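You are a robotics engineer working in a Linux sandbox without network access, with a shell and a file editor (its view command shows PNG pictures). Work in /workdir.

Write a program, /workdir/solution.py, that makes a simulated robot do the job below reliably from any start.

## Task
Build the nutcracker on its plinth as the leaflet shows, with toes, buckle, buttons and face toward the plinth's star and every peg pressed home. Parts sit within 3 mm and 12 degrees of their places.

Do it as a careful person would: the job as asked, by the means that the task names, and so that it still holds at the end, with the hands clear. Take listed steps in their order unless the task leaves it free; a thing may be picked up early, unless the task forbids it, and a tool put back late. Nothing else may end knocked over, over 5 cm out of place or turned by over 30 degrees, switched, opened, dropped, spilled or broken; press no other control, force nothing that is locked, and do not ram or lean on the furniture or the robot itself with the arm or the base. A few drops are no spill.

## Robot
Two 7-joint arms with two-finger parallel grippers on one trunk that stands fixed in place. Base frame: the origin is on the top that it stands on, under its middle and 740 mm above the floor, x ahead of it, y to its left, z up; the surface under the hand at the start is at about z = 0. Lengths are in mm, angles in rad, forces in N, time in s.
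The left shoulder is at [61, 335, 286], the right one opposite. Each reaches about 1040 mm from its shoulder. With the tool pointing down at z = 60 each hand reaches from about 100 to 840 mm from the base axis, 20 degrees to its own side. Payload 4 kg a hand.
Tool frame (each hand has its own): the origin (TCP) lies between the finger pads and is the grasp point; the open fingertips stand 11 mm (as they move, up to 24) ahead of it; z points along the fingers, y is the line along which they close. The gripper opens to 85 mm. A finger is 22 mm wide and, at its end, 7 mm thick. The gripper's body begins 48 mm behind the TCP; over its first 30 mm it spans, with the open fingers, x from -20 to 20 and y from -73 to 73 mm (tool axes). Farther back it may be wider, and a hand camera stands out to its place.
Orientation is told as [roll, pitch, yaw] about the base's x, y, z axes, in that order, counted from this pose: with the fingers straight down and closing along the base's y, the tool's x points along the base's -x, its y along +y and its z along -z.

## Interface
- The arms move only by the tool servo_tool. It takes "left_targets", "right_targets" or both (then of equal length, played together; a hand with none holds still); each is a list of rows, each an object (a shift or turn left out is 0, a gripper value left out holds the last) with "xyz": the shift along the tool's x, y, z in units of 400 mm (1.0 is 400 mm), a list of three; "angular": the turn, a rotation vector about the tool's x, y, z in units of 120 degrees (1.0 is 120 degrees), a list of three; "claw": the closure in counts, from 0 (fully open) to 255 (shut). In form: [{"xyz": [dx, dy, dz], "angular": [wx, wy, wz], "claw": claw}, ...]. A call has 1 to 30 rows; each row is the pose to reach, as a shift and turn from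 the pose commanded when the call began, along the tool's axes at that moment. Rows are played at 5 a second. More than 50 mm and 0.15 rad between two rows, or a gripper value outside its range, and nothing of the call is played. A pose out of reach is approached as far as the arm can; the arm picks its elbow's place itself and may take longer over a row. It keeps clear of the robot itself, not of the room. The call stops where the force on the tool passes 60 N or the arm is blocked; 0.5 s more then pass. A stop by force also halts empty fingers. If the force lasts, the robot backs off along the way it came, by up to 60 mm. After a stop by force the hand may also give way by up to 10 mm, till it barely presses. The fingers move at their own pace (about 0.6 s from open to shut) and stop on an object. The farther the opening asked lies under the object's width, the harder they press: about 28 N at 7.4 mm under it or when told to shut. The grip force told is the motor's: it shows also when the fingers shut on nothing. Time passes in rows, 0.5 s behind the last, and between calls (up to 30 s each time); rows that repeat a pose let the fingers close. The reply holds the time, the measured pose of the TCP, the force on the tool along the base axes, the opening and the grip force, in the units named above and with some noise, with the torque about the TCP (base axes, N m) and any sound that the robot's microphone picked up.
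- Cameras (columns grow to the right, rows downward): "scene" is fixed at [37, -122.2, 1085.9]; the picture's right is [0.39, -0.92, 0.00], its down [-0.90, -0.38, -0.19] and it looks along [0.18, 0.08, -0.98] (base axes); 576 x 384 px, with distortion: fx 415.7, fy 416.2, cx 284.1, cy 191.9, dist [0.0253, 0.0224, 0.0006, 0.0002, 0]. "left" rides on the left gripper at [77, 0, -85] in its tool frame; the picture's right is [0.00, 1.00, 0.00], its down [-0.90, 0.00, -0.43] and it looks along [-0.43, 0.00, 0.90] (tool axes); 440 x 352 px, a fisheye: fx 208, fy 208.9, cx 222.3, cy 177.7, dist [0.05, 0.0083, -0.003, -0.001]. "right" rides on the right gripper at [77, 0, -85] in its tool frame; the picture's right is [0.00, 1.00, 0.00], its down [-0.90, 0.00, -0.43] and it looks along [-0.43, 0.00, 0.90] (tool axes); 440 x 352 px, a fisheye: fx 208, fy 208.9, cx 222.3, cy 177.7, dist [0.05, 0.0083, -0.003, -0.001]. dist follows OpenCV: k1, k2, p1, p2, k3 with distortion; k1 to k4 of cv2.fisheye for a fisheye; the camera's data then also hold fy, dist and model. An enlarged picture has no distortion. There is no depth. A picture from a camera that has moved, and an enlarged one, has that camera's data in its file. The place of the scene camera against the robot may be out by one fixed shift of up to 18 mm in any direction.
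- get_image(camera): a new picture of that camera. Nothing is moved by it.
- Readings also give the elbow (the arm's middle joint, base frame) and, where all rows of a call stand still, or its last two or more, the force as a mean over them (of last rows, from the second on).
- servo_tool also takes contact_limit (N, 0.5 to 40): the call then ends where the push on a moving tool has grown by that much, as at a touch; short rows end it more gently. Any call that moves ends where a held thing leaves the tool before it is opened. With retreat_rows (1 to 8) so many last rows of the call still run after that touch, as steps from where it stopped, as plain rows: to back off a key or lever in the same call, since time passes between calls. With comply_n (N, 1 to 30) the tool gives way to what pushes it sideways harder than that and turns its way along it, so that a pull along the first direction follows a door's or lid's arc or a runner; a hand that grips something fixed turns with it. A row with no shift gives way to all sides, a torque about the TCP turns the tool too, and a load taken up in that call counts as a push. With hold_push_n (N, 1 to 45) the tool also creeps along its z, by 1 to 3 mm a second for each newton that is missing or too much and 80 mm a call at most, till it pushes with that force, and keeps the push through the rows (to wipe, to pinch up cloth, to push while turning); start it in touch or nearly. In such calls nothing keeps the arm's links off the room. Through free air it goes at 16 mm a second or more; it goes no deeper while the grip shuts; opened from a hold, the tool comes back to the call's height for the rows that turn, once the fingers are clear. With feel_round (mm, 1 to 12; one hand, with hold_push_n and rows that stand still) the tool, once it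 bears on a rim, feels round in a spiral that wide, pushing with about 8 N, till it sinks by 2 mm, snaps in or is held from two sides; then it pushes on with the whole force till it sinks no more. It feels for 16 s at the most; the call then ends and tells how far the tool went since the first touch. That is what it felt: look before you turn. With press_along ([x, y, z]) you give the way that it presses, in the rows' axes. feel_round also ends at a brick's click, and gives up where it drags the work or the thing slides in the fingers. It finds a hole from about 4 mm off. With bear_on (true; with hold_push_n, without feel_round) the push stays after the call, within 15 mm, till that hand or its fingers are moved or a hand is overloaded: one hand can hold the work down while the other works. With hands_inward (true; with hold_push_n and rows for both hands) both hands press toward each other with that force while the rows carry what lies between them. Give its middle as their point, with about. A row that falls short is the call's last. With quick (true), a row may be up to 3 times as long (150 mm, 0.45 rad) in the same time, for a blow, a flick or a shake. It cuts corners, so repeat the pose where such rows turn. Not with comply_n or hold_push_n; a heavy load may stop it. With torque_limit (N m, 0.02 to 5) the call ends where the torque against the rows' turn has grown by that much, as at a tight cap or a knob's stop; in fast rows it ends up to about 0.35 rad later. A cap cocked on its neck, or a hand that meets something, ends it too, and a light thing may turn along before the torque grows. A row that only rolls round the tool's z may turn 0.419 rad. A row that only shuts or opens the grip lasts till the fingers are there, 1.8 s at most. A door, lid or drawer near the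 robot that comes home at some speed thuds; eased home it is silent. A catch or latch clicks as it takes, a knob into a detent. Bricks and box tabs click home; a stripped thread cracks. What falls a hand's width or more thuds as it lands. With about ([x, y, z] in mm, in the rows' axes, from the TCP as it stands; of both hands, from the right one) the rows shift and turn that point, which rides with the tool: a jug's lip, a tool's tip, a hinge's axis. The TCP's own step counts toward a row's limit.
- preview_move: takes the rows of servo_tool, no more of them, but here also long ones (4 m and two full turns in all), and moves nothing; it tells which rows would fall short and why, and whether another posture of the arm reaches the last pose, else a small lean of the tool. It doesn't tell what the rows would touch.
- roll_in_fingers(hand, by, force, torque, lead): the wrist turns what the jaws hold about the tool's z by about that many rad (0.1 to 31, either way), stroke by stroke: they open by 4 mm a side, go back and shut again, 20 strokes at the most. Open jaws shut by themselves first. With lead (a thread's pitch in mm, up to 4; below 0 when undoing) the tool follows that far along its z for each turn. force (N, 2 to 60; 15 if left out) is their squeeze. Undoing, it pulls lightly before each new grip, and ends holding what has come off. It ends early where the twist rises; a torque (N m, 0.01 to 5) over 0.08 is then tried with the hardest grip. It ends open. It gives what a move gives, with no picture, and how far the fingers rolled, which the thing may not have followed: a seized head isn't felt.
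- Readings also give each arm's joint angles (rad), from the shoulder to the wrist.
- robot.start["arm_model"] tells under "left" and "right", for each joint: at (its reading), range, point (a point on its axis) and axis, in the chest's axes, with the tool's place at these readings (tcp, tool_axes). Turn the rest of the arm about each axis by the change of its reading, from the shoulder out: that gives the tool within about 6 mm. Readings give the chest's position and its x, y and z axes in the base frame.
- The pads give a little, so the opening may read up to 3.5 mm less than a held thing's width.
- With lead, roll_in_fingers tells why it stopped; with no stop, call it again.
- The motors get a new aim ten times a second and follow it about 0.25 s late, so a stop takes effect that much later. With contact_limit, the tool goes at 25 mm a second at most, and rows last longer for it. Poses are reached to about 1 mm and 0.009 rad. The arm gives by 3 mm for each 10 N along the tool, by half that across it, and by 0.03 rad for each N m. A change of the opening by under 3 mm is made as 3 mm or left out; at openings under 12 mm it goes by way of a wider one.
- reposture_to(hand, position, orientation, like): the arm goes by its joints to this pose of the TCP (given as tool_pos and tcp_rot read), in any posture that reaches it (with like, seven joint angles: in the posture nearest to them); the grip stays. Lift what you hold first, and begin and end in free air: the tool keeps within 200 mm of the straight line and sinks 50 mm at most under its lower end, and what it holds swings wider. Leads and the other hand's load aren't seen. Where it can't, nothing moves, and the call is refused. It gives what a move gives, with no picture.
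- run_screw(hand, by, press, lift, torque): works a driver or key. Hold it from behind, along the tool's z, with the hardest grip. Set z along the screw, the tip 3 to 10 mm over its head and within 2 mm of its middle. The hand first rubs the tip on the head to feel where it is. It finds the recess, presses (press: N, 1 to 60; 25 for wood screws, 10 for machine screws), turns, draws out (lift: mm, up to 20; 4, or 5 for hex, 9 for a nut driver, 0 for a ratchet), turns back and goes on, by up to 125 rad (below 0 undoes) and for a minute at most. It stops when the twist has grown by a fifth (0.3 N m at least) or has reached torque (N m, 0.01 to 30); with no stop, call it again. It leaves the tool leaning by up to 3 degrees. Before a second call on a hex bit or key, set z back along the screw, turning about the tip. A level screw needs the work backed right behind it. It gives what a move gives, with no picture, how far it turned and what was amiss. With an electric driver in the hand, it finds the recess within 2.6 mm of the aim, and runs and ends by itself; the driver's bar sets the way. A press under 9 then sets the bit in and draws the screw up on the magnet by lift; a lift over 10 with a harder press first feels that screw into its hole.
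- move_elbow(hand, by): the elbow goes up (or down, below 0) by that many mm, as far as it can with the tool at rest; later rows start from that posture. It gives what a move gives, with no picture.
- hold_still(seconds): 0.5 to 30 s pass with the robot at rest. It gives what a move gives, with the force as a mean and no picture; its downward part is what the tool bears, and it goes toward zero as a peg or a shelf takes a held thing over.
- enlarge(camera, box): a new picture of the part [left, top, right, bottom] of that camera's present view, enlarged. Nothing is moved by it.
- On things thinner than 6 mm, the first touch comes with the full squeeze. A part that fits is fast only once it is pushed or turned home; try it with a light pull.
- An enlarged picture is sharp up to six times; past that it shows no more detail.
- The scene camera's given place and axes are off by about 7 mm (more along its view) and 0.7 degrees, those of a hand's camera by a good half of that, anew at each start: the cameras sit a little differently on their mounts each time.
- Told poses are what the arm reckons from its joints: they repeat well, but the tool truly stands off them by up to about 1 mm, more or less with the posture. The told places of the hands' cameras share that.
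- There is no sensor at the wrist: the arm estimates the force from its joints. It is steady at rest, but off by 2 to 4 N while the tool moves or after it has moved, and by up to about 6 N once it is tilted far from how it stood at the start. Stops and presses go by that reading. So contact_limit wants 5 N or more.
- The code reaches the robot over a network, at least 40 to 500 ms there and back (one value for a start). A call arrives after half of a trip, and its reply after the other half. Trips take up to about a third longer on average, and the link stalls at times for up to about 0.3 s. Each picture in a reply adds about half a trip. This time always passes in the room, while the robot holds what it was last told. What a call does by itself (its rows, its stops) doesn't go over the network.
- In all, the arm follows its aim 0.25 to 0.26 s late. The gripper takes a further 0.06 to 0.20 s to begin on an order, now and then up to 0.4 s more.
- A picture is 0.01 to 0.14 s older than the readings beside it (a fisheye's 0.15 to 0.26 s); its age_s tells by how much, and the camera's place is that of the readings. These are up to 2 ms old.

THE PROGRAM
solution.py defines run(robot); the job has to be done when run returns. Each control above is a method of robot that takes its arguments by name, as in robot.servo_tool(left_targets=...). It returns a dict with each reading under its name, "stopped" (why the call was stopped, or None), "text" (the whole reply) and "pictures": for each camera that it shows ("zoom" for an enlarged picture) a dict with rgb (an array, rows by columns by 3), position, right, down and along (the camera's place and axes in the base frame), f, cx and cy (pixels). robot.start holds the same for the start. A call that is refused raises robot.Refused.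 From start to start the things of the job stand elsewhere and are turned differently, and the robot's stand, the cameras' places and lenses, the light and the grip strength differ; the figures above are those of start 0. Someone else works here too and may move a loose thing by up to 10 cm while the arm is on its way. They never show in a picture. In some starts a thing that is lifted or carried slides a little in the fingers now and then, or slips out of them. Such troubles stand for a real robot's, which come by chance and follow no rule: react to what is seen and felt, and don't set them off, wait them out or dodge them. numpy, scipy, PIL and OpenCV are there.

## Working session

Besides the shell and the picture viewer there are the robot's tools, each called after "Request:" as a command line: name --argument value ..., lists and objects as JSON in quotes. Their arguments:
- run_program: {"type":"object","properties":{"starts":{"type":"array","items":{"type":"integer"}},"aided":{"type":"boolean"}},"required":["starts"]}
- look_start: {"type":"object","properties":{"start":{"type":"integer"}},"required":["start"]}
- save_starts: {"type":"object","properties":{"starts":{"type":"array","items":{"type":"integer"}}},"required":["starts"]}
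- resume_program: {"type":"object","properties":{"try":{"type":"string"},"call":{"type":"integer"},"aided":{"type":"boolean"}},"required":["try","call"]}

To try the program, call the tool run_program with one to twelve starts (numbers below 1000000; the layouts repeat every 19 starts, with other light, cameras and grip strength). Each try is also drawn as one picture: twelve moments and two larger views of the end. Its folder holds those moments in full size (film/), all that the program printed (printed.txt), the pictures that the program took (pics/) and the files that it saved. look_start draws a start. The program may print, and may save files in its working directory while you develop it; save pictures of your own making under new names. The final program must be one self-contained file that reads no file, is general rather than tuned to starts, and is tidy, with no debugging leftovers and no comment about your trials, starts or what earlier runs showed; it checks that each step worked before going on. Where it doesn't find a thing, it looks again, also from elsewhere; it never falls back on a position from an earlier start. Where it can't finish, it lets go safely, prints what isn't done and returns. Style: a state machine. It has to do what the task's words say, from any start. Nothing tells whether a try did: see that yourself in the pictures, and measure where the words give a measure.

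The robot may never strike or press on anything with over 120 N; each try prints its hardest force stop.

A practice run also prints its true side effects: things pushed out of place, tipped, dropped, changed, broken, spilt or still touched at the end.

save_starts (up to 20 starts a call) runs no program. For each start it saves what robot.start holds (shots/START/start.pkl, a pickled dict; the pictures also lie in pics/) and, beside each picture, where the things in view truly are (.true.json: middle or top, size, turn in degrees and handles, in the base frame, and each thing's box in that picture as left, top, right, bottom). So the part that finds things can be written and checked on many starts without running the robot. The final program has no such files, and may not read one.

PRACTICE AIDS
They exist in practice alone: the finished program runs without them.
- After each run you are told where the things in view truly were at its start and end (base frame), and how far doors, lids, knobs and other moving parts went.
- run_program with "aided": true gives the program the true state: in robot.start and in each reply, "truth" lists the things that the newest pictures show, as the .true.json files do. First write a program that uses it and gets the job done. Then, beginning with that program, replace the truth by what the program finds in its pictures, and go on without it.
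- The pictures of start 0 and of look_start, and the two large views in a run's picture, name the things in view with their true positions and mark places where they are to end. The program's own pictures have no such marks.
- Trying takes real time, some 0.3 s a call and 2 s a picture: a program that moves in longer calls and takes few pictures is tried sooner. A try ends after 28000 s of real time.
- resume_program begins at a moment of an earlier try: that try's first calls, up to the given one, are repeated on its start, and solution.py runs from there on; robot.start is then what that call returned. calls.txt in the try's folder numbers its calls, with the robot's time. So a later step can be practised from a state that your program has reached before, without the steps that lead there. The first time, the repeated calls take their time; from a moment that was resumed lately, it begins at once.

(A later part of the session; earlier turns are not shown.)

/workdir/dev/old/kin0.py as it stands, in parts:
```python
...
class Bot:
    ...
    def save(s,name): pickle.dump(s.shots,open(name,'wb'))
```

```bash
cd /workdir/dev; wc p*.py; cat p7_job.py
```

```text
    91    456   3311 p0_head.py
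   135    798   6816 p1_solid.py
   128    970   7164 p1b_parts.py
    30    277   2243 p1c_tones.py
   157    956   7950 p2_view.py
    82    679   5157 p2b_fit.py
   117    770   6446 p2c_search.py
   192   1398  10533 p3_robot.py
   355   2201  19315 p4_arm.py
   339   2314  19848 p5_room.py
   429   3304  27024 p6_plan.py
   523   2848  26060 p7_job.py
  2578  16971 141867 total


# ---------------------------------------------------------------- the job

SETBACKS_ALLOWED = 14       # for each part
SURVEY_SPOTS = ((470, 420), (470, 110), (160, 130), (160, 480))     # for the left hand; mirrored for the right
ALL_ROUND = np.arange(0, 360, 20)
PECKS = [np.vstack([np.zeros(3), ways_up(np.arange(first, 360, 90), [0])[0] * aside])     # where a peg feels
         for first, aside in ((0, 1.1), (45, 1.2), (0, 2.2), (45, 2.2))]                  # for its hole, round by round
LOOSE_FORCES = 5, 8, 12, 12         # the most that a part is pushed with, in the grip and then press by press,
SNAP_FORCES = 22, 28, 38, 45        # if it sits loosely and if it snaps home


class Job:
    """The state machine. Each state is a method that returns the next state, or raises a Setback."""

    def __init__(self, robot):
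        self.link = Link(robot)
        self.arms = left, right = [Arm(self.link, hand) for hand in HANDS]
        left.other, right.other = right, left
        self.room = Room(self.arms)
        self.planner, self.random = Planner(self.room), np.random.default_rng(3)
        self.part = self.arm = self.plan = self.seat = self.spot = None
        self.surveys = self.setbacks = self.presses = self.snaps_before = 0
        self.views = []
        self.surveyed = self.helping = False

    def run(self):
        """Steps through the states. A fit or a plan that has nothing to work on counts as a setback, too."""
        state = self.survey
        while state and self.setbacks < SETBACKS_ALLOWED:
            try:
                state = state()
            except (Setback, ValueError, IndexError) as setback:
                print(f"{self.part.name if self.part else 'survey'}: {setback}")
                self.setbacks += 1
                state = functools.partial(self.recover, setback)
        self.finish()

    # ---- means that the states share

    def around(self, arm):
        return self.room.obstacles() + arm.other.bodies() + arm.other.held()

    def park(self, arm):
        if arm.parked and gap_between(arm.pose, arm.parked[0])[0] > 5:
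            self.helping = False
            arm.travel(self.around(arm), *arm.parked)

    def park_both(self):
        """Parks the arms as far as that can be done; one may have to wait for the other."""
        for arm in self.arms * 2:
            with contextlib.suppress(Setback):
                self.park(arm)

    def make_way(self, arm):
        """Parks the other arm, if need be after this one."""
        try:
            self.park(arm.other)
        except NoWay:
            self.park(arm)
            self.park(arm.other)

    def travel(self, arm, pose, joints, later=()):
        """Moves an arm through the air. An idle arm that is in its way, now or in later postures, goes first."""
        other, postures = arm.other, np.array([joints, *later])
        if not other.load and min(gaps_at(other.bodies(), arm.chain.forward(postures)[0], arm.balls()).min(),
                                  arm.chain.limb_gaps(other.bodies(), postures).min() + 15) < 30:
            self.make_way(arm)
        try:
            arm.travel(self.around(arm), pose, joints)
        except NoWay:
            if other.load:
                raise
            self.make_way(arm)
            arm.travel(self.around(arm), pose, joints)

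    def photograph(self, arm, point, radius):
        return arm.photograph(point, radius).develop(self.room.scene() + arm.held() + arm.other.held(),
                                                     self.room.usual_cast)

    def station(self, arm, point, offsets, costs, subject=None, others=None):
        """Brings an arm's camera to look at a point, from the best of these offsets."""
        room, parked = self.room, arm.other.bodies(arm.other.parked[1])
        hiders = room.obstacles([room.table, subject]) + (others or arm.other.bodies())
        obstacles = room.obstacles() + (others or (arm.other.bodies() + arm.other.held() if arm.other.load else parked))
        self.travel(arm, *arm.vantage(obstacles, hiders, point, offsets, costs))

    def looks(self, arm, point, radius, distance, elevations, subject=None, unlike=(), along=(0, 0, 0)):
        """Pictures of a point from about these elevations, as many as can be had: each from another side
        than the rest and the views that they are to be unlike, and by choice along a line."""
        views = []
        for wanted in elevations:
            ways, _, elevation = ways_up(ALL_ROUND, np.clip(wanted + np.array([-10, 0, 10, 25]), 15, 88))
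            costs = np.abs(elevation - wanted) / 20 + self.random.random(len(ways)) * 0.2 - 2.5 * np.abs(ways @ along)
            for view in [*unlike, *views]:
                costs += np.maximum(65 - degrees_between(ways, view.eye - point), 0) / 12
            with contextlib.suppress(Setback):
                self.station(arm, point, ways * distance, costs, subject)
                views.append(self.photograph(arm, point, radius))
        return views

    def arm_for(self, point):
        """The arm on a point's side, unless it holds something."""
        arm = self.arms[int(point[1] < 0)]
        return arm.other if arm.load else arm

    def calibrate(self, arm):
        """Finds how the camera sits on its hand, from views of the plinth. Returns the change."""
        figure = self.room.figure
        views = self.looks(arm, figure.centre, 100, 250, (50, 50, 85, 50))
        plinth = Body(figure.shape, figure.pose)
        hits, counts, twist = fit(views, [plinth], [(5, 5, 1, 0.1, 0.1, 2)], self.room.scene([figure]),
                                  (12, 8, 5, 3, 2, 1, 0.6), mount_slack=(5, 0.6))
        if np.sum(hits > 0.4 * counts) < 3:
            raise FigureLost("the plinth does not show as it should")
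        change = pose_of(twist[:3], turn(twist[3:]))
        arm.mount, arm.calibrated, figure.pose = arm.mount @ change, True, plinth.pose
        return change

    def goal(self, lead=(0, 0, 0)):
        """The tool's pose that puts the held part this far from its seat."""
        return self.room.figure.pose @ shifted(self.spot, lead) @ inverse(self.arm.grip)

    def offset(self, pose):
        """Where a part at this pose is, counted from its seat, and by how many degrees it is turned from it."""
        seat = self.room.figure.pose @ self.spot
        pose = spun_like(pose, seat) if self.part.symmetric else pose
        return (pose[:3, 3] - seat[:3, 3]) @ self.room.figure.pose[:3, :3], gap_between(pose, seat)[1]

    def height(self):
        """How far the held part is over its seat."""
        return self.offset(self.arm.pose @ self.arm.grip)[0][2]

    def seated(self):
        """Whether the part stands in its seat, home or not."""
        off, turned = self.offset(self.part.body.pose)
        return np.hypot(*off[:2]) < 5 and turned < 10 and abs(off[2]) < self.part.peg_length - 1

    def snapped(self):
        return self.link.snaps > self.snaps_before

    def push(self, home):
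        crown = carry(self.room.figure.pose @ self.spot, self.part.crown)
        self.arm.push(home, crown, (SNAP_FORCES if self.part.snaps else LOOSE_FORCES)[self.presses])
        self.arm.relax()

    def call_helper(self, postures):
        """Brings the idle hand's camera to see the seat from the side, clear of the working arm in these postures.
        The staff is seen along the line of the pads, about which it can swing."""
        arm, part, self.helping = self.arm, self.part, False
        point = carry(self.room.figure.pose @ self.spot, UP * (85 if part.shape is STAFF else 8))
        ghosts = arm.bodies() + arm.held() + [body for joints in postures for body in arm.bodies(joints)]
        tool = arm.chain.forward(postures[0])[0]
        ways, _, elevations = ways_up(ALL_ROUND, (15, 25, 35, 45, 55))
        costs = (np.abs(elevations - 25) / 20 + np.maximum(ways[:, 1] * arm.mirror[1], 0)
                 + ((degrees_between(ways, (tool @ arm.mount)[:3, 3] - point) - 90) / 32) ** 2
                 + 8 * (part.shape is STAFF) * (1 - (unit(ways * (1, 1, 0)) @ tool[:3, 1]) ** 2))
        distances = np.array([[210], [280], [360], [450]])
        with contextlib.suppress(Setback):
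            self.station(arm.other, point, (ways * distances[:, None]).reshape(-1, 3),
                         (costs + np.abs(distances - 260) / 130).ravel(), part.body, ghosts)
            self.helping = True
            if arm.other.width < 80:
                arm.other.open_to(85)

    def gauge(self, pose):
        """The pose of the part, expected at this one near its seat, as both cameras show it with the figure."""
        seat, part = self.room.figure.pose @ self.spot, self.part
        ends = np.concatenate([carry(pose, part.shape.corners), carry(seat, [(0, 0, -35)])])
        point = (ends.min(0) + ends.max(0)) / 2
        radius = np.linalg.norm(ends - point, axis=1).max() + 20
        views = [self.photograph(self.arm, point, radius)]
        if self.helping:
            if part.shape is STAFF and part.held:
                point, radius = carry(pose, UP * 15), 100
            views.append(self.photograph(self.arm.other, point, radius))
        return self.room.gauge(part, pose, views)

    def gauge_held(self):
        """Measures the held part at the figure. Returns by how much it has moved in the hand (mm, degrees)."""
        arm = self.arm
        pose = self.gauge(arm.pose @ arm.grip)
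        if pose is None:
            raise Setback("it does not show in the hand")
        before, arm.grip = arm.grip, inverse(arm.pose) @ pose
        return gap_between(*(grip @ pose_of(self.part.shape.centre) for grip in (before, arm.grip)))

    def approach(self, plan):
        """Puts the open hand round the part as planned, after a last look at it from the way in."""
        room, part, arm, self.arm = self.room, self.part, plan.arm, plan.arm
        self.planner.tried.append((arm, plan.pick.inner))
        arm.open_to(plan.grasp["width"] + plan.spare)
        self.travel(arm, plan.pick.empty, plan.pick.joints[2], plan.pick.joints)
        arm.enter(backed(plan.pick.inner, plan.grasp["back"] + 10))
        view, scene = self.photograph(arm, part.body.centre, part.shape.radius + 20), room.scene([part.body])
        pose = room.follow(part, part.body.pose, [view], scene)
        sight = unit(part.body.centre - view.eye)
        if pose is None or np.linalg.norm(np.cross(carry(pose, part.shape.centre) - part.body.centre, sight)) > 4:
            raise Setback("it has moved")
        before, views = part.body.pose, self.views[1:] + copies([view, view])
        fit(views, [part.body], [(2, 2, 2, 2, 2, 2)], scene, (3, 2, 1, 0.6), (0.5, 0.1))
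        part.body.pose = spun_like(part.body.pose, before) if part.symmetric else part.body.pose
        arm.enter(part.body.pose @ plan.grasp["tool"])

    def take(self, plan):
        """Shuts the hand on the part as planned."""
        arm, part, grasp = plan.arm, self.part, plan.grasp
        self.approach(plan)
        arm.open_to(0)
        if not max(0 if grasp["rough"] else grasp["width"] - 5, 3) < arm.width < grasp["width"] + 3:
            arm.open_to(grasp["width"] + plan.spare)
            raise Setback("the fingers did not close on it")
        arm.load, arm.held_width, part.held = part.shape, arm.width + np.clip(grasp["width"] - arm.width, 1, 3.5), True
        arm.grip = inverse(arm.pose) @ part.body.pose
        arm.grip[1, 3] = inverse(grasp["tool"])[1, 3] + grasp["aside"]

    def let_go(self, back=10.0, rise=3.0):
        """Opens the hand and leaves the part where it is. The hand rises off whatever the fingers may rest on,
        so as not to drag that along, and draws back by so much more than it must."""
        arm, part = self.arm, self.part
        grasp = grasp_held(arm)[0]
        part.body, part.held, arm.load = arm.held()[0], False, None
        raised, balls = shifted(arm.aim, UP * rise), balls_for([grasp["width"] + NARROW_SPARE])
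        away = backed(raised, grasp["back"] + back)
        arm.way_back = [arm.climb(self.around(arm), away[None], balls)[0][0], away, raised]
        arm.open_to(grasp["width"] + NARROW_SPARE)
        arm.withdraw()

    def put_away(self, borne=NoWay):
        """Lowers the held part onto a free spot, or after such a setback on the way where it is, and lets go."""
        plan = self.planner.putting_away(self.part, self.arm)
        if plan:
            with contextlib.suppress(borne):
                self.travel(self.arm, plan.place.loaded, plan.place.joints[1], plan.place.joints)
        self.arm.slide(shifted(self.arm.aim, -UP * 400), 5, contact_limit=7)
        self.let_go()

    # ---- states

    def survey(self):
        """Looks over the whole table and finds the plinth, the boards and the leaflet."""
        room, views = self.room, {}
        self.surveys, self.surveyed, self.helping = self.surveys + 1, False, False
        self.park_both()
        for arm in self.arms:
            arm.floor = TALL_HEIGHT
            arm.parked = arm.parked or arm.vantage(room.obstacles(), [], arm.mirror * (330, 400, 0),
                                                   ways_up((150, 180, 210), (70, 80))[0] * 520, np.zeros(6))
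        for arm in self.arms:
            spots = np.c_[SURVEY_SPOTS + self.random.normal(0, 40, (4, 2)) * (self.surveys > 1), np.zeros(4)]
            views[arm] = [view for spot in spots * arm.mirror if not arm.load
                          for view in self.looks(arm, spot, 270, 480, [78 if self.surveys % 2 else 62])]
        self.views = sum(views.values(), [])
        if len(self.views) < 3:
            raise Setback("the table cannot be looked over")
        if not room.figure:
            room.measure_table(self.views)
        if not room.find_figure(self.views):
            raise FigureLost("the plinth was not found")
        room.find_furniture(self.views)
        if not room.leaflet or len(room.boards) < 2:
            raise FigureLost("the boards and the leaflet were not all found")
        room.presume_staff()
        for arm in self.arms:
            arm.floor = LOOSE_HEIGHT
        for arm in self.arms[::-1]:
            change = np.eye(4) if arm.calibrated else self.calibrate(arm)
            for view in views[arm]:
                view.pose = view.pose @ change
        return self.take_stock

    def take_stock(self):
        """Looks over the boards, at later times also under the leaflet, and finds the loose parts."""
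        room = self.room
        for nook in carry(room.easel.pose, EASEL_NOOKS) if self.surveys > 1 else ():
            self.views += self.looks(self.arm_for(nook), nook, 130, 300, [40])
        for board in room.boards:
            self.views += self.looks(self.arm_for(board.centre), board.centre * (1, 1, 0) + UP * 40, 190, 400, (52, 52))
            room.refit_board(board, self.views)
        room.find_parts(self.views, [part for part in room.parts if not part.home and not part.held])
        self.surveyed = True
        return self.choose

    def choose(self):
        """Takes up the first part that is not home."""
        part = self.room.next_part()
        if part is not self.part:
            self.part, self.setbacks, self.snaps_before = part, 0, self.link.snaps
            self.planner.tried, self.planner.laid = [], []
        return part and (self.inspect if part.held else self.locate)

    def locate(self):
        """Looks closely at the part till its pose is certain, and at what lies next to it."""
        room, part, self.helping = self.room, self.part, False
        if not part.body:
            part.not_at = []
            raise Setback("it was not found")
        centre, size = part.body.centre, part.shape.radius
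        arm, distance = self.arm_for(centre), 200 + size
        self.arm, self.presses = arm, 0
        self.views, margin = self.looks(arm, centre, size + 105, distance + 30, [65], part.body), None
        if not self.views:
            self.park_both()
            self.views = self.looks(arm, centre, size + 105, distance + 90, [65], part.body)
        trial = self.views and room.best_trial(part, self.views, centre, 125)
        part.body = trial.body if trial else part.body
        for _ in range(3 if trial else 0):
            front = part.body.pose[:3, 1] * (not part.symmetric)
            self.views += self.looks(arm, part.body.centre, size + 35, distance, [50], part.body, self.views, front)
            margin = room.pin_down(part, self.views, part.body.centre, 40)
            if margin and margin > 700:
                break
        if margin is None:
            part.body, part.not_at = None, part.not_at[-1:] + [centre]
            raise Setback("it is not where it was seen")
        room.widen_table(part.body)
        for self.seat in part.seats:
            self.spot = pose_of(self.seat)
            if self.seated():
                return self.verify
        near = [other for other in room.parts if other is not part and not other.home and (
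            not other.body or np.linalg.norm(other.body.centre - centre) < 190)]
        room.update_about(self.views, near, centre)
        return self.pick

    def pick(self):
        """Takes the part and lifts it into free air."""
        part, plan = self.part, self.planner.plan(self.part, self.arms)
        if not plan or plan.cost - plan.goal.cost > 14 + self.setbacks:
            plan = cheapest([plan, self.planner.freeing(part, self.arms)])
        if not plan:
            return self.rake
        arm = plan.arm
        self.take(plan)
        top = arm.climb(self.around(arm), arm.aim[None], arm.balls()[None])[0][0]
        arm.way_back = [top]
        arm.go(shifted(arm.aim, UP * 14), 4)
        arm.go(top, CARRY_STEP)
        arm.way_back = []
        return self.set_aside if plan.grasp["rough"] else self.inspect

    def rake(self):
        """Slowly draws the part out of a narrow place with one finger, to take it where there is room."""
        plan = self.planner.raking(self.part, self.arms)
        if not plan:
            raise Setback("no grasp suits")
        arm = plan.arm
        self.setbacks += 1
        self.approach(plan)
        arm.slide(shifted(arm.aim, arm.aim[:3, 1] * RAKE_LENGTH), 2, contact_limit=7)
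        arm.way_back += [backed(arm.aim, plan.grasp["back"] + 10), shifted(arm.aim, arm.aim[:3, 1] * -2)]
        arm.withdraw()
        return self.locate

    def inspect(self):
        """Measures how the part sits in the hand. One that has slid too far to be found is put down,
        but for the thin staff, which may not show against a board and is measured at the figure."""
        arm, part = self.arm, self.part
        held = arm.held()[0]
        pose = self.room.follow(part, held.pose, [self.photograph(arm, held.centre, part.shape.radius + 15)],
                                self.room.scene())
        if pose is not None:
            arm.grip = inverse(arm.pose) @ pose
        return self.set_aside if pose is None and part.shape is not STAFF else self.carry

    def carry(self):
        """Brings the part over its seat, or over a place to lay it down."""
        arm = self.arm
        self.plan = plan = self.planner.plan(self.part, self.arms)
        if not plan:
            return self.set_aside
        if plan.goal.seat:
            self.seat, self.spot = plan.goal.seat, inverse(self.room.figure.pose) @ plan.goal.pose
            self.call_helper(plan.place.joints)
        self.travel(arm, plan.place.loaded, plan.place.joints[1], plan.place.joints)
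        return self.align if plan.goal.seat else self.lay_down if plan.goal.next_grasp is None else self.pass_on

    def lay_down(self):
        """Lays the part down to take it anew."""
        arm, inner = self.arm, self.plan.place.inner
        self.setbacks += 1
        self.planner.laid.append(self.plan.goal.pose[2, :3])
        arm.enter(shifted(inner, self.plan.goal.lead))
        arm.slide(shifted(inner, -UP * 1.5), 2, contact_limit=6)
        arm.relax()
        self.let_go()
        return self.locate

    def pass_on(self):
        """Gives the part to the other hand."""
        giver, part = self.arm, self.part
        self.setbacks += 1
        part.body, self.views = giver.held()[0], []
        plan = self.planner.taking_over(part, giver.other, self.plan.goal.next_grasp)
        if not plan:
            raise Setback("the other hand cannot get at it")
        try:
            self.take(plan)
        finally:
            self.arm = giver
        self.let_go(PASSING_BACK, rise=0)
        self.arm, part.held, plan.arm.way_back = plan.arm, True, []
        return self.inspect

    def set_aside(self):
        """Puts the part down anyhow, to take it anew."""
        self.setbacks += 1
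        self.put_away()
        return self.locate

    def align(self):
        """Lowers the part to just over its seat, measuring on the way."""
        arm, figure = self.arm, self.room.figure.pose
        if not self.helping:
            self.call_helper(self.plan.place.joints)
        slid, turned = self.gauge_held()
        if slid > 6 or turned > 8 or gap_between(figure, self.room.figure.pose)[0] > 8:
            self.setbacks += 1
            return self.carry
        for lead in self.part.leads:
            arm.enter(self.goal(lead))
            for _ in range(3):
                self.gauge_held()
                off, turned = self.offset(arm.pose @ arm.grip)
                if np.linalg.norm((off - lead)[:2]) > 7:
                    raise Setback("it has slid in the hand")
                arm.enter(self.goal(lead))
                if np.linalg.norm(off - lead) < 2 and turned < 2:
                    break
        return self.insert

    def insert(self):
        """Feels for the hole with the peg, and pushes the part home as far as the grip will.
        A peg that has been pushed in is never pulled back, as the figure would come along."""
        arm, length = self.arm, self.part.peg_length
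        arm.way_back.append(self.goal(UP * (length + 4)))
        for asides in PECKS:
            for aside in asides:
                arm.slide(self.goal(aside + UP * (length + 3)), 4, contact_limit=9)
                for _ in range(2):
                    if self.height() > length + 0.5:
                        arm.slide(self.goal(aside), 2, contact_limit=7)
                if self.height() < length - (2.3 if self.part.snaps else 5):
                    self.push(self.goal(aside))
                    self.let_go()
                    return self.verify
                arm.slide(self.goal(aside + UP * (length + 3)), 4)
            self.gauge_held()
        raise Setback("the peg does not find its hole")

    def verify(self):
        """Looks whether the part is home."""
        part = self.part
        if not self.helping:
            self.call_helper([self.arm.joints])
        pose = self.gauge(part.body.pose)
        if pose is not None:
            part.body.pose = pose
        if not self.snapped() and (pose is None or not self.seated()):
            raise Setback("it does not stand in its seat")
        off, turned = self.offset(part.body.pose)
        proud, askew = pose is not None and off[2] > 1.2, part.crown_peg and turned > 6 and self.presses < 3
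        if askew or ((proud and not self.presses) if self.snapped() else proud or (part.snaps and self.presses < 2)):
            return self.press
        self.room.fix(part, self.seat)
        return self.choose

    def press(self):
        """Presses the part home with the fingertips, which hold a leg by its upper peg and turn it straight."""
        part, opening = self.part, self.part.crown_peg and self.part.crown_peg + NARROW_SPARE
        if self.presses == len(SNAP_FORCES) - 1:
            raise Setback("it does not go home")
        self.presses += 1
        choices = [(*self.planner.pressing(part, arm, opening), arm) for arm in (self.arm, self.arm.other)]
        cost, inner, outer, joints, arm = min(choices, key=lambda choice: choice[0] + 3 * (choice[-1] is not self.arm))
        if np.isinf(cost):
            raise Setback("there is no room to press it")
        self.arm, self.helping, home = arm, self.helping and arm is self.arm, self.room.figure.pose @ self.spot
        arm.open_to(opening)
        self.travel(arm, outer, joints[1], joints)
        arm.enter(shifted(inner, UP * 3))
        arm.way_back.append(arm.aim)
        arm.open_to(0)
        straight = spun_like(part.body.pose, home)
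        sink = carry(home, part.crown) - carry(straight, part.crown)
        self.push(shifted(straight @ inverse(part.body.pose) @ inner, sink))
        arm.open_to(opening)
        arm.withdraw()
        part.body.pose = home
        return self.verify

    def recover(self, setback):
        """Brings the hands back into free air and takes the work up again from what is known."""
        part = self.part
        for arm in self.arms:
            arm.withdraw()
            if arm.slipped():
                self.link.call("hold_still", seconds=1)
                if arm.width > 2:
                    arm.held_width = arm.width + 1
                    return self.set_aside
                centre = arm.held()[0].centre
                part.body.pose = shifted(part.body.pose, (centre - part.body.centre) * (1, 1, 0))
                arm.load, part.held = None, False
        if isinstance(setback, FigureLost) or not self.surveyed or not part.body:
            return self.survey
        return self.set_aside if part.held and self.setbacks % 5 == 4 else self.choose

    def finish(self):
        """Leaves the hands empty and clear, and tells what is not done."""
        for arm in self.arms:
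            with contextlib.suppress(Setback):
                arm.withdraw()
                if arm.load:
                    self.put_away(Setback)
        self.park_both()
        undone = [part.name for part in self.room.parts if not part.home]
        print("Not done: " + ", ".join(undone) if undone else "The nutcracker is built.")


def run(robot):
    Job(robot).run()
```

```bash
cd /workdir/dev; cat p5_room.py; cat mo.py; cat hooks.py | head -80
```

```text
# ---------------------------------------------------------------- the parts and the room

class Part:
    """A part of the nutcracker: its seats on the plinth, the stops on its way there, whether it snaps home,
    and its crown, where it is pressed, with the width of what stands up from there between the fingers."""

    def __init__(self, name, shape, seats, crown, peg_length=10.0, leads=((0, 0, 22),), snaps=True,
                 symmetric=False, crown_peg=0.0):
        self.name, self.shape, self.seats, self.snaps, self.symmetric = name, shape, seats, snaps, symmetric
        self.crown, self.crown_peg = np.array(crown, float), crown_peg
        self.peg_length, self.leads = peg_length, np.array(leads, float)
        self.body, self.held, self.home, self.not_at = None, False, False, []


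def list_parts():
    """The parts in the leaflet's order. The legs share their seats."""
    feet = [(-13, 12, 24), (13, 12, 24)]
    return [
        Part("first leg", LEG, feet, (0, 0, 62), crown_peg=8),
        Part("second leg", LEG, feet, (0, 0, 62), crown_peg=8),
        Part("drum", DRUM, [(44, -22, 24)], (0, 0, 26), symmetric=True),
        Part("waist", WAIST, [(0, 12, 86)], (0, 0, 26), snaps=False),
        Part("coat", COAT, [(0, 12, 112)], (0, 0, 48)),
        Part("straight arm", STRAIGHT_ARM, [(23, 12, 160)], (1, 0, 6), 11.5, [(4, 0, 23)], snaps=False),
        Part("bent arm", BENT_ARM, [(-23, 12, 160)], (-1, 0, 6), 11.5, [(-4, 0, 23)], snaps=False),
        Part("head", HEAD, [(0, 12, 160)], (0, 0, 40)),
        Part("hat", HAT, [(0, 12, 200)], (0, 0, 42), symmetric=True),
        Part("plume", PLUME, [(0, 12, 242)], (0, 0, 27), 9, symmetric=True),
        Part("staff", STAFF, [(-41, -15, 24)], (0, 0, 174), 12, [(0, 0, 128), (0, 0, 22)], snaps=False, symmetric=True),
    ]


def slab(paint, xs, ys, zs):
    return Body(Shape([block(paint, xs, ys, zs)]), np.eye(4))


def apart(points, spots):
    """Whether the points lie well away from all these spots."""
    return np.all(np.linalg.norm((points - np.reshape(spots, (-1, 1, 3)))[..., :2], axis=-1) > 30, 0)


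def grid_over(xs, ys, step, z=0.0):
    x, y = np.meshgrid(np.arange(*xs, step), np.arange(*ys, step), indexing="ij")
    return np.stack([x, y, np.full(x.shape, z)], -1)


class Room:
    """What is known of the table and all that is on it."""

    def __init__(self, arms):
        self.parts, self.boards = list_parts(), []
        self.figure = self.leaflet = self.easel = None
        self.set_table(np.array([(-50.0, 650.0), (-550.0, 550.0)]))
        self.posts = [Body(POLE, np.eye(4))] + [Body(ARM_BASE, pose_of(arm.chain.shoulder * (1, 1, 0))) for arm in arms]
        self.usual_cast = np.zeros(3)

    def set_table(self, extent):
        """Takes it that walls stand at the table's far edge and sides."""
        self.extent, self.table = extent, slab("table", *extent, (-40, 0))
        (_, back), (right, left), wide = *extent, (-1500, 1500)
        self.walls = [slab("paper", xs, ys, (-40, 2000)) for xs, ys in (
            ((back - 8, 1500), wide), (wide, (left - 8, 1500)), (wide, (-1500, right + 8)))]

    def widen_table(self, body):
        """Moves the walls out as far as a part that lies at them shows them to be."""
        corners, (low, high) = carry(body.pose, body.shape.corners)[:, :2], self.extent.T
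        self.set_table(np.c_[np.minimum(low, corners.min(0) - 6), np.maximum(high, corners.max(0) + 6)])

    def scene(self, without=()):
        """The bodies that show in pictures."""
        things = [self.table, *self.posts, self.leaflet, self.easel, *self.boards, self.figure,
                  *(part.body for part in self.parts if not part.held)]
        return [thing for thing in things if thing and thing not in without]

    def obstacles(self, without=()):
        return self.scene(without) + self.walls

    def next_part(self):
        return next((part for part in self.parts if not part.home), None)

    def fix(self, part, seat):
        """Makes a part one with the figure."""
        self.figure.shape = self.figure.shape.joined(part.shape, seat)
        part.body, part.home = None, True
        part.seats.remove(seat)

    def top_under(self, points):
        """The height of the table, easel, board or plinth under each point."""
        height = np.zeros(points.shape[:-1])
        for body in [self.easel, *self.boards, self.figure]:
            centre, half, _ = body.shape.bulks[0]
            over = np.all(np.abs((points - body.pose[:3, 3]) @ body.pose[:3, :2] - centre[:2]) < half[:2], -1)
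            height[over] = centre[2] + half[2]
        return height

    def settle(self, shape, poses):
        """The poses, raised or lowered till the shape about rests on what is under it.
        Those in which it would stand on end are put out of sight."""
        points = carry(poses, shape.skin(200)[0])
        tops = self.top_under(points)
        sunk = (tops - points[..., 2]).max(1)
        rise = sunk - np.clip(sunk, -4, 2)
        headroom = tops.max(1) + resting_heights(shape).max() + 10 - carry(poses, shape.centre)[:, 2]
        return shifted(poses, UP * np.where(rise < headroom, rise, -500)[:, None])

    def stands(self, part):
        """The poses in which the boards' holes and rack, or its seat, may hold a part upright."""
        shape, spins, stands = part.shape, pose_of(rot=turn_about("z", np.arange(0, 360, 15))), []
        for board in self.boards:
            with_rack = board.shape is HEAD_BOARD
            if shape in (LEG, DRUM, HEAD, HAT, PLUME):
                stands += [board.pose @ pose_of((*at, 15)) @ spins for at in (HEAD_HOLES if with_rack else BODY_HOLES)]
            elif shape is COAT and not with_rack:
                stands.append(board.pose @ pose_of((70, 50, 15)) @ spins[::12])
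            elif shape is STAFF and with_rack:
                stands.append(board.pose @ pose_of((95, 60, 15)) @ spins)
            elif shape in (STRAIGHT_ARM, BENT_ARM) and with_rack:
                near, far = (-21, -69) if shape is STRAIGHT_ARM else (-69, -21)
                stands.append(board.pose @ pose_of([(near, 60, 73), (far, 60, 73)]) @ spins[::12])
        if part is self.next_part():
            stands += [self.figure.pose @ pose_of(seat + UP * up) @ spins for seat in part.seats for up in (0, 6)]
        return np.concatenate(stands + [np.zeros((0, 4, 4))])

    def presume_staff(self):
        """Till the staff is seen, or missed there, the hands keep clear of it as if it stood in its block."""
        staff = self.parts[-1]
        body = Body(STAFF, self.stands(staff)[0])
        if not staff.body and not staff.home and apart(body.centre[None], staff.not_at)[0]:
            staff.body = body

    def measure_table(self, views):
        """Finds the pictures' usual colour cast, and the table's edges."""
        middle = [slab("table", (80, 420), (-480, 480), (-30, 0))]
        self.usual_cast = colour_cast(np.concatenate([view.bare_tones(middle) for view in views]), np.zeros(3))
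        ground = grid_over((-50, 1000), (-900, 900), 10)
        bare = np.zeros(ground.shape[:2], bool)
        for view in views:
            pixels = view.develop(self.scene(), self.usual_cast).project(ground)
            bare |= view.inside(pixels, 2) & (view.chance_at(pixels, PAINT["table"]) > 0.7)
        labels = cv2.connectedComponents(cv2.morphologyEx(np.uint8(bare), cv2.MORPH_OPEN, np.ones((4, 4), np.uint8)))[1]
        sizes = np.bincount(labels.ravel())
        bare = (labels > 0) & (sizes[labels] > sizes[1:].max() / 5)
        xs, ys = ground[bare.sum(1) > 12, 0, 0], ground[0, bare.sum(0) > 12, 1]
        self.set_table(np.array([(xs.min(), xs.max() + 5), (ys.min() - 5, ys.max() + 5)]))

    def find_large(self, views, shape, step, turns, least=1.0):
        """The best pose of a large thing that stands on the table, or None."""
        witness = Witness(views, self.scene())
        seeds = pose_of(grid_over(*self.extent, step).reshape(-1, 1, 3), turns).reshape(-1, 4, 4)
        poses, scores = witness.search(shape, seeds, np.array([step, step, 0, 0, 0, 12]) * 0.6, rounds=12)
        shown = witness.weigh(shape, poses[:1], 700)[1][0]
        return poses[0] if scores[0] > least * max(shown, 7000) else None

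    def find_figure(self, views):
        """Finds the plinth with what is built on it; a bare one is told end from end by its holes."""
        shape, before, self.figure = self.figure.shape if self.figure else PLINTH, self.figure, None
        pose = self.find_large(views, shape, 25, turn_about("z", np.arange(0, 360, 20)), 0.5)
        if pose is None:
            self.figure = before
        elif shape is PLINTH:
            self.figure = self.best_by_holes(views, pose, [(PLINTH, 24, PLINTH_HOLES)])
        else:
            poses = [pose, pose @ pose_of(rot=turn_about("z", 180))]
            witness, slack = Witness(views, self.scene()), (6, 6, 0.3, 0.05, 0.05, 5)
            self.figure = max((judge(witness, self.scene(), shape, pose, slack) for pose in poses),
                              key=lambda trial: trial.score).body
        return pose is not None

    def find_furniture(self, views):
        """Finds the leaflet on its easel and the two boards, as far as they are not known yet."""
        if not self.leaflet:
            pose = self.find_large(views, LEAFLET, 40, turn_about("z", np.arange(-150, -29, 15)) @ LEAFLET_LEAN, 0.2)
            if pose is not None:
                leaflet = Body(LEAFLET, pose)
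                fit(copies(views), [leaflet], [(15, 15, 2, 0.5, 0.5, 4)], self.scene(), (25, 16, 10, 6, 3), (3, 0.1))
                yaw = np.degrees(np.arctan2(leaflet.pose[1, 0], leaflet.pose[0, 0]))
                self.leaflet = leaflet
                self.easel = Body(EASEL, pose_of(leaflet.pose[:3, 3] * (1, 1, 0), turn_about("z", yaw)))
        kinds = [(BODY_BOARD, 15, BODY_HOLES), (HEAD_BOARD, 15, HEAD_HOLES + ((95, 60), (-90, 60), (0, 60)))]
        for _ in range(2 - len(self.boards)):
            pose = self.find_large(views, BODY_BOARD, 40, turn_about("z", np.arange(0, 180, 15)))
            if pose is not None:
                left = [kind for kind in kinds if all(kind[0] is not board.shape for board in self.boards)]
                self.boards.append(self.best_by_holes(views, pose, left))

    def best_by_holes(self, views, pose, kinds):
        """Of these shapes at a pose or half a turn from it, the one whose holes do not show its paint."""
        plain = Body(Shape(kinds[0][0].solids[:1]), pose)
        seeing = copies(view for view in views if view.inside(view.project(plain.centre), -120))
        fit(seeing, [plain], [(8, 8, 0.1, 0.01, 0.01, 4)], self.scene(), (12, 8, 5, 3, 2), (4, 0.1))
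        choices, patch = [], grid_over((-3, 4), (-3, 4), 3).reshape(-1, 3)
        for (shape, top, holes), spin in itertools.product(kinds, (0, 180)):
            body, marks = Body(shape, plain.pose @ pose_of(rot=turn_about("z", spin))), []
            points = carry(body.pose, np.c_[holes, np.full(len(holes), top)][:, None] + patch)
            for view in seeing:
                pixels = view.project(points)
                shows = view.inside(pixels[:, 4]) & np.isinf(view.cast(view.hiders + self.posts, pixels[:, 4])[0])
                marks += list(np.maximum(1 - view.chance_at(pixels, plain.shape.solids[0].paint),
                                         view.chance_at(pixels, PAINT["hole"])).max(1)[shows] - 0.6)
            choices.append((sum(marks), body))
        return max(choices, key=lambda choice: choice[0])[1]

    def find_part(self, part, views, around=(0, 0, 0), within=np.inf, closely=False, shunned=()):
        """The likeliest poses of a part, anywhere or near a point but away from shunned spots,
        their scores and the mean score by area."""
        shape, witness = part.shape, Witness(views, self.scene([part.body]))
        paints = np.bincount(shape.skin(200)[2], minlength=len(PAINTS))
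        places, stands = grid_over(*self.extent, np.clip(shape.radius / 3, 6, 10)).reshape(-1, 3), self.stands(part)

        def wanted(points):
            return apart(points, shunned) & (np.linalg.norm((points - around)[:, :2], axis=1) < within)

        places, stands = places[wanted(places)], stands[wanted(carry(stands, shape.centre))]
        room_left = clearance([self.leaflet, *self.walls, *self.posts], places[:, None] + UP * 10, 0)
        places = places[room_left > (0 if closely else 10)]
        places[:, 2] = self.top_under(places)
        turns, heights = resting_turns(shape), resting_heights(shape)
        places = places[witness.standing_out(places + UP * heights.min(), np.nonzero(paints > 20)[0])]
        found = []
        if len(places):
            seeds = shifted(poses_at(shape, places, turns), UP * np.tile(heights, len(places))[:, None])
            found.append(witness.search(shape, seeds, np.array([4, 4, 2, 14, 14, 14]), 24 if closely else 12,
                                        self.settle, 12 if closely else 8))
        if part.body and np.isfinite(within) and not shunned:
            found.append(witness.search(shape, part.body.pose[None], np.array([2, 2, 2, 5, 5, 5]), rounds=8))
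        if len(stands):
            poses, scores = witness.search(shape, stands, np.array([1.5, 1.5, 0.7, 0.7, 0.7, 4]), 8, rounds=8)
            found.append((poses, scores * 1.08))
        if not found:
            return np.zeros((0, 4, 4)), np.zeros(0), 0.0
        poses, scores = (np.concatenate(column) for column in zip(*found))
        poses, scores = poses[np.argsort(-scores)], -np.sort(-scores)
        return poses, scores, scores[0] / max(witness.weigh(shape, poses[:1], 700)[1][0], shape.skin(200)[3] * 25)

    def find_parts(self, views, parts):
        """Roughly finds parts, the large ones first, and each once more with the others known."""
        for part in parts:
            part.body = None
        for part in sorted(parts, key=lambda part: -part.shape.skin(200)[3]) * 2:
            trial = self.best_trial(part, views)
            part.body = trial and trial.body
        self.presume_staff()

    def refit_board(self, board, views):
        fit(copies(views), [board], [(4, 4, 0.3, 0.02, 0.02, 1)], self.scene([board]), (8, 5, 3, 2, 1), (0.5, 0.1))

    def update_about(self, views, parts, point):
        """Corrects the poses of the boards and of these parts from close views of a point."""
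        for board in self.boards:
            if clearance([board], point[None, None], 0)[0] < FAR:
                self.refit_board(board, views)
        for part in parts:
            around, within = (part.body.centre, 40) if part.body else (point, 130)
            poses, _, quality = self.find_part(part, views, around, within)
            if quality > 1.5:
                scene = self.scene([part.body])
                trial = judge(Witness(views, scene), scene, part.shape, poses[0])
                part.body = trial.body if trial.share > 0.55 else part.body

    def sinking(self, body):
        """How deep a body lies in the table or a board, but for a peg in a hole."""
        points = carry(body.pose, body.shape.skin(200)[0])
        if body.pose[2, 2] > 0.99 and points[:, 2].min() > 0:
            return 0.0
        return max((self.top_under(points) - points[:, 2]).max(), 0.0)

    def merit(self, trial):
        return trial.score - 150 * max(self.sinking(trial.body) - 2, 0)

    def best_trial(self, part, views, around=(0, 0, 0), within=np.inf):
        """A part's likeliest pose, anywhere or near a point, fitted by its edges, or None if its paints are too faint.
        A glare, a shadow or another part, which has the paints but not the edges, is passed over."""
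        scene, trials, closely = self.scene([part.body]), [], np.isfinite(within)
        witness = Witness(views, scene)
        while len(trials) < 3 and all(trial.share < (0.3 if closely else 0.5) for trial in trials):
            poses, scores, quality = self.find_part(part, views, around, within, closely,
                                                    [trial.body.centre for trial in trials])
            if quality < 0.55:
                break
            poses = poses[distinct(part.shape, poses, scores, 4 if closely else 2, 3)]
            trials.append(max((judge(witness, scene, part.shape, pose) for pose in poses), key=self.merit))
        return max(trials, default=None, key=lambda trial: trial.share + min(trial.quality, 2) / 10
                   + 0.1 * apart(trial.body.centre[None], part.not_at)[0])

    def pin_down(self, part, views, around, within):
        """Finds a part's exact pose in close views. Returns by how much it beats the same pose
        upside down or back to front, or None if the part is not there."""
        best, scene = self.best_trial(part, views, around, within), self.scene([part.body])
        if not best:
            return None
        witness, middle = Witness(views, scene), pose_of(UP * part.shape.bulks[0][0][2])
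        halves = [turn_about(axis, 180) for axis in ("x" if part.symmetric else "xyz")]
        spins = [] if part.symmetric else list(turn_about("z", (45, 90, 135, 225, 270, 315)))
        for _ in range(3):
            rivals = [judge(witness, scene, part.shape, best.body.pose @ middle @ pose_of(rot=rot) @ inverse(middle))
                      for rot in halves + spins]
            margin = self.merit(best) - max(map(self.merit, rivals[:len(halves)]))
            if self.merit(best) >= max(map(self.merit, rivals)):
                break
            best = max(rivals, key=self.merit)
        if best.share < 0.4 or best.share + best.quality / 3 < 0.85:
            return None
        part.body = best.body
        return margin

    def follow(self, part, pose, views, scene):
        """The pose of a part that should be at this one but may have slid, or None if it is not there."""
        shape, witness = part.shape, Witness(views, scene)
        best = judge(witness, scene, shape, pose, (2.5, 2.5, 2.5, 4, 4, 4))
        if best.share < 0.7:
            steps = np.random.default_rng(0).normal(size=(1500, 6)) * (7, 7, 7, 0.2, 0.2, 0.2)
            poses, scores = witness.search(shape, nudged(pose, steps, carry(pose, shape.centre)),
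                                           np.array([3, 3, 3, 8, 8, 8]))
            trials = [judge(witness, scene, shape, other) for other in poses[distinct(shape, poses, scores, 4, 3)]]
            better = [trial for trial in trials
                      if trial.hits > 1.15 * best.hits + 8 and trial.share > max(best.share, 0.45)]
            best = max(better, key=lambda trial: trial.score, default=best)
        if best.share < 0.36 or best.share + best.quality / 5 < 0.2:
            return None
        return spun_like(best.body.pose, pose) if part.symmetric else best.body.pose

    def gauge(self, part, pose, views):
        """Fits the figure and a part at it in the same views, as the hand that took the first one reckons.
        Returns the part's pose, or None if it is not there."""
        scene = self.scene([self.figure, part.body])
        for view, doubt in zip(views, (0.4, 2.0)):
            view.doubt = doubt
        figure, body = Body(self.figure.shape, self.figure.pose), Body(part.shape, pose)
        hits, counts, _ = fit(views, [figure], [(4, 4, 1, 0.3, 0.3, 3)], scene + [body], (8, 5, 3, 2, 1), (1, 0.15))
        if hits.sum() < 0.3 * counts.sum() + 20:
            raise FigureLost("the figure is not where it was")
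        body.pose = self.follow(part, pose, views, scene + [figure])
        if body.pose is None:
            return None
        fit(views, [figure, body], [(1, 1, 1, 0.3, 0.3, 1), (2, 2, 2, 3, 3, 3)], scene, (2, 1, 0.6), (0.6, 0.1))
        self.figure.pose = figure.pose
        return spun_like(body.pose, pose) if part.symmetric else body.pose
import sys,glob
from PIL import Image
W=1760; run=sys.argv[1]
ims=[Image.open(glob.glob(f'/workdir/runs/{run}/o{int(n):03d}*')[0]) for n in sys.argv[2:]]; x=y=0; M=Image.new('RGB',(W,440*8))
for im in ims:
    if x+im.width>W: x=0;y+=440
    M.paste(im,(x,y)); x+=im.width
M.crop((0,0,W if y else x,y+440)).save('/workdir/v/a.png')


# ======== dev hooks
import time,pickle,traceback,os
np.set_printoptions(precision=1,suppress=True,linewidth=200)
_L=open('log.txt','w'); _S=dict(n=0,calls=0,job=None,t0=time.time()); _DUMP=[]
def log(*a): print(*a,file=_L,flush=True)
def _overlay(view,bodies,others=[]):
    im=view.rgb.copy()
    for b,c in zip(bodies,[(0,255,255),(255,0,255),(255,255,0)]*9):
        P=visible_edges(view,b,[o for o in bodies if o is not b]+others,2.0)[0]
        for u in view.project(carry(b.pose,P)): cv2.circle(im,(int(u[0]*16),int(u[1]*16)),9,c,-1,cv2.LINE_AA,4)
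    return im
def _save(tag,views,bodies,others=[]):
    _S['n']+=1; name=f"o{_S['n']:03d}_{tag}.jpg".replace(' ','_')
    cv2.imwrite(name,np.hstack([_overlay(v,bodies,others) for v in views])[...,::-1],[1,88]); return name[:4]
def _wrap(cls,name,after=None,before=None):
    f=getattr(cls,name)
    def g(*a,**k):
        if before: before(*a,**k)
        r=f(*a,**k)
        if after: after(r,*a,**k)
        return r
    g.__name__=name; setattr(cls,name,g)
_call=Link.call
def call(self,control,**k):
    _S['calls']+=1
    try: r=_call(self,control,**k)
    except Setback as e:
        _S['calls']-=1; log('   REFUSED',e,np.round(self.readings.get(k.get('hand','left')+'_joint angles'),2).tolist(),np.round(k.get('like',0),2).tolist(),np.round(k.get('position',0)).tolist()); raise
    h=k.get('hand') or k.get('camera') or ('left' if 'left_targets' in k else 'right')
    for t in r.get('truth') or []: _S[t['name']]=t
    if 'out of reach' in r['text']: log(f"    #{_S['calls']} SHORT",[l for l in r['text'].splitlines() if 'out of reach' in l][0][:260],len(k.get(h+'_targets',[])),r['stopped'])
    if control=='servo_tool':
        rows=k[h+'_targets']
        if not _S.get('push') and (r['stopped'] or r.get('heard') or 'claw' in rows[0] or k.get('contact_limit',9)!=9):
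            j=_S['job']; a=[a for a in j.arms if a.hand==h][0]; off=''
            if a.load and j.spot is not None and 'claw' not in rows[0]: off=j.offset(a.pose@a.grip)[0]
            log(f"    #{_S['calls']} {h[0]} lim={k.get('contact_limit')} claw={rows[0].get('claw')} w={r[h+'_grip_width']} F={np.array(r[h+'_force'])} off={off} {str(r['stopped'] or '')[:70]} {r.get('heard') or ''}")
        if _S.get('push'): _S['push'].append(f"{(Arm.pose.fget(_S['job'].arm)[2,3]-_S['home'][2,3]):.1f}/{r[h+'_force'][2]:.0f}{r.get('heard') or ''}{'!' if r['stopped'] else ''}")
    elif r.get('stopped') or r.get('heard'): log(f"    #{_S['calls']} {control} {r.get('stopped')} {r.get('heard')}")
    return r
Link.call=call
for _n in 'survey take_stock choose locate pick rake inspect carry lay_down pass_on set_aside align insert verify press recover finish'.split():
    def _b(job,*a,_n=_n): _S['job']=job; log(f"{_n.upper()} {job.part.name if job.part else ''} #{_S['calls']} t={job.link.readings['t']:.0f} real={time.time()-_S['t0']:.0f}",*a)
    _wrap(Job,_n,before=_b)
def _d(b): return f"{b.centre} tilt {degrees_between(b.pose[:3,2],UP):.0f}"
_wrap(Room,'find_parts',lambda r,room,views,parts:[log('  ',room.extent.ravel(),'figure',room.figure.pose[:3,3],[b.centre for b in room.boards]),log('  ','; '.join(f"{p.name} {_d(p.body) if p.body else None}" for p in parts)),[_save('survey',views[k:k+4],room.scene()[4:],room.scene()[:4]) for k in range(0,len(views),4)]])
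_wrap(Job,'calibrate',lambda r,job,arm:log('   mount',(inverse(CAMERA_MOUNT)@arm.mount)[:3,3],job.room.figure.pose[:3,3]))
def _dump(tag,room,part,views,**k):
    if DUMP:
        B=lambda b:(b.shape.bulks,[(s.corners,s.paint) for s in b.shape.solids],b.pose) if b.shape not in _NAMED else (_NAMED[b.shape],b.pose)
        pickle.dump(dict(tag=tag,part=part.name,views=[dict(rgb=v.rgb,f=v.f,cx=v.middle[0],cy=v.middle[1],pose=v.pose,hiders=[B(b) for b in v.hiders]) for v in views],cast=room.usual_cast,
          scene=[B(b) for b in room.scene([room.figure,part.body])],figure=B(room.figure),**k),open(f"d{_S['n']+1:03d}.pkl",'wb'))
_NAMED={v:k for k,v in globals().items() if isinstance(v,Shape)}
_judge=judge
def judge(*a,**k):
    t=_judge(*a,**k); _S.setdefault('trials',[]).append(t); return t
def _tr():
    T=_S.pop('trials',[]); b=max(T,key=lambda t:t.score) if T else None
    return f"first {T[0].share:.2f}/{T[0].quality:.1f}"+(f" best[{[t is b for t in T].index(True)}] {b.share:.2f}/{b.quality:.1f}" if len(T)>1 else '') if T else ''
_wrap(Room,'pin_down',lambda r,room,part,views,*a:log('   pin',_save('pin_'+part.name,views,[part.body],room.scene([part.body])),r and round(r,0),_d(part.body),_tr()),before=lambda room,part,views,*a:[_S.pop('trials',0),_dump('pin',room,part,views,pose=part.body.pose)])
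_follow=Room.follow
def follow(room,part,pose,views,scene):
    _S.pop('trials',0)
    if not _S.get('ing'): _dump('follow',room,part,views,pose=pose)
    r=_follow(room,part,pose,views,scene); c=pose_of(part.shape.centre)
    _S['fol']=f"{_tr()} moved {np.array(gap_between(r@c,pose@c)) if r is not None else None}"
    if not _S.get('ing'): log('   follow',_save('follow_'+part.name,views,[Body(part.shape,pose if r is None else r)],scene),_S['fol'])
    return r
Room.follow=follow
_gauge=Room.gauge
def gauge(room,part,pose,views):
    _S['ing']=True; r=None; f0=room.figure.pose; _dump('gauge',room,part,views,pose=pose); _S['fol']=''
    try: r=_gauge(room,part,pose,views); return r
    finally:
        _S['ing']=False; o=_S['job'].offset(r) if r is not None else None
        log('   gauge',_save('gauge_'+part.name,views,[Body(part.shape,pose if r is None else r),room.figure],room.scene([room.figure,part.body])),o and f'off {o[0]} {o[1]:.1f}',f'fig {(room.figure.pose-f0)[:3,3]}',_S['fol'])
Room.gauge=gauge
def _pl(p,*a,**k):
```

```bash
cd /workdir/runs; python3 -c "
from PIL import Image
import glob
fs=sorted(glob.glob('044_start111/film/*.png'))
ims=[Image.open(f) for f in fs]
print(ims[0].size)
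sel=[3,4,5,6,7,8]
W=ims[0].size[0];H=ims[0].size[1]
o=Image.new('RGB',(W*3,H*2))
for k,i in enumerate(sel): o.paste(ims[i],((k%3)*W,(k//3)*H))
o=o.resize((1800,int(1800*o.size[1]/o.size[0])))
o.save('/workdir/v/a.png')
"
```

```text
(640, 400)
```

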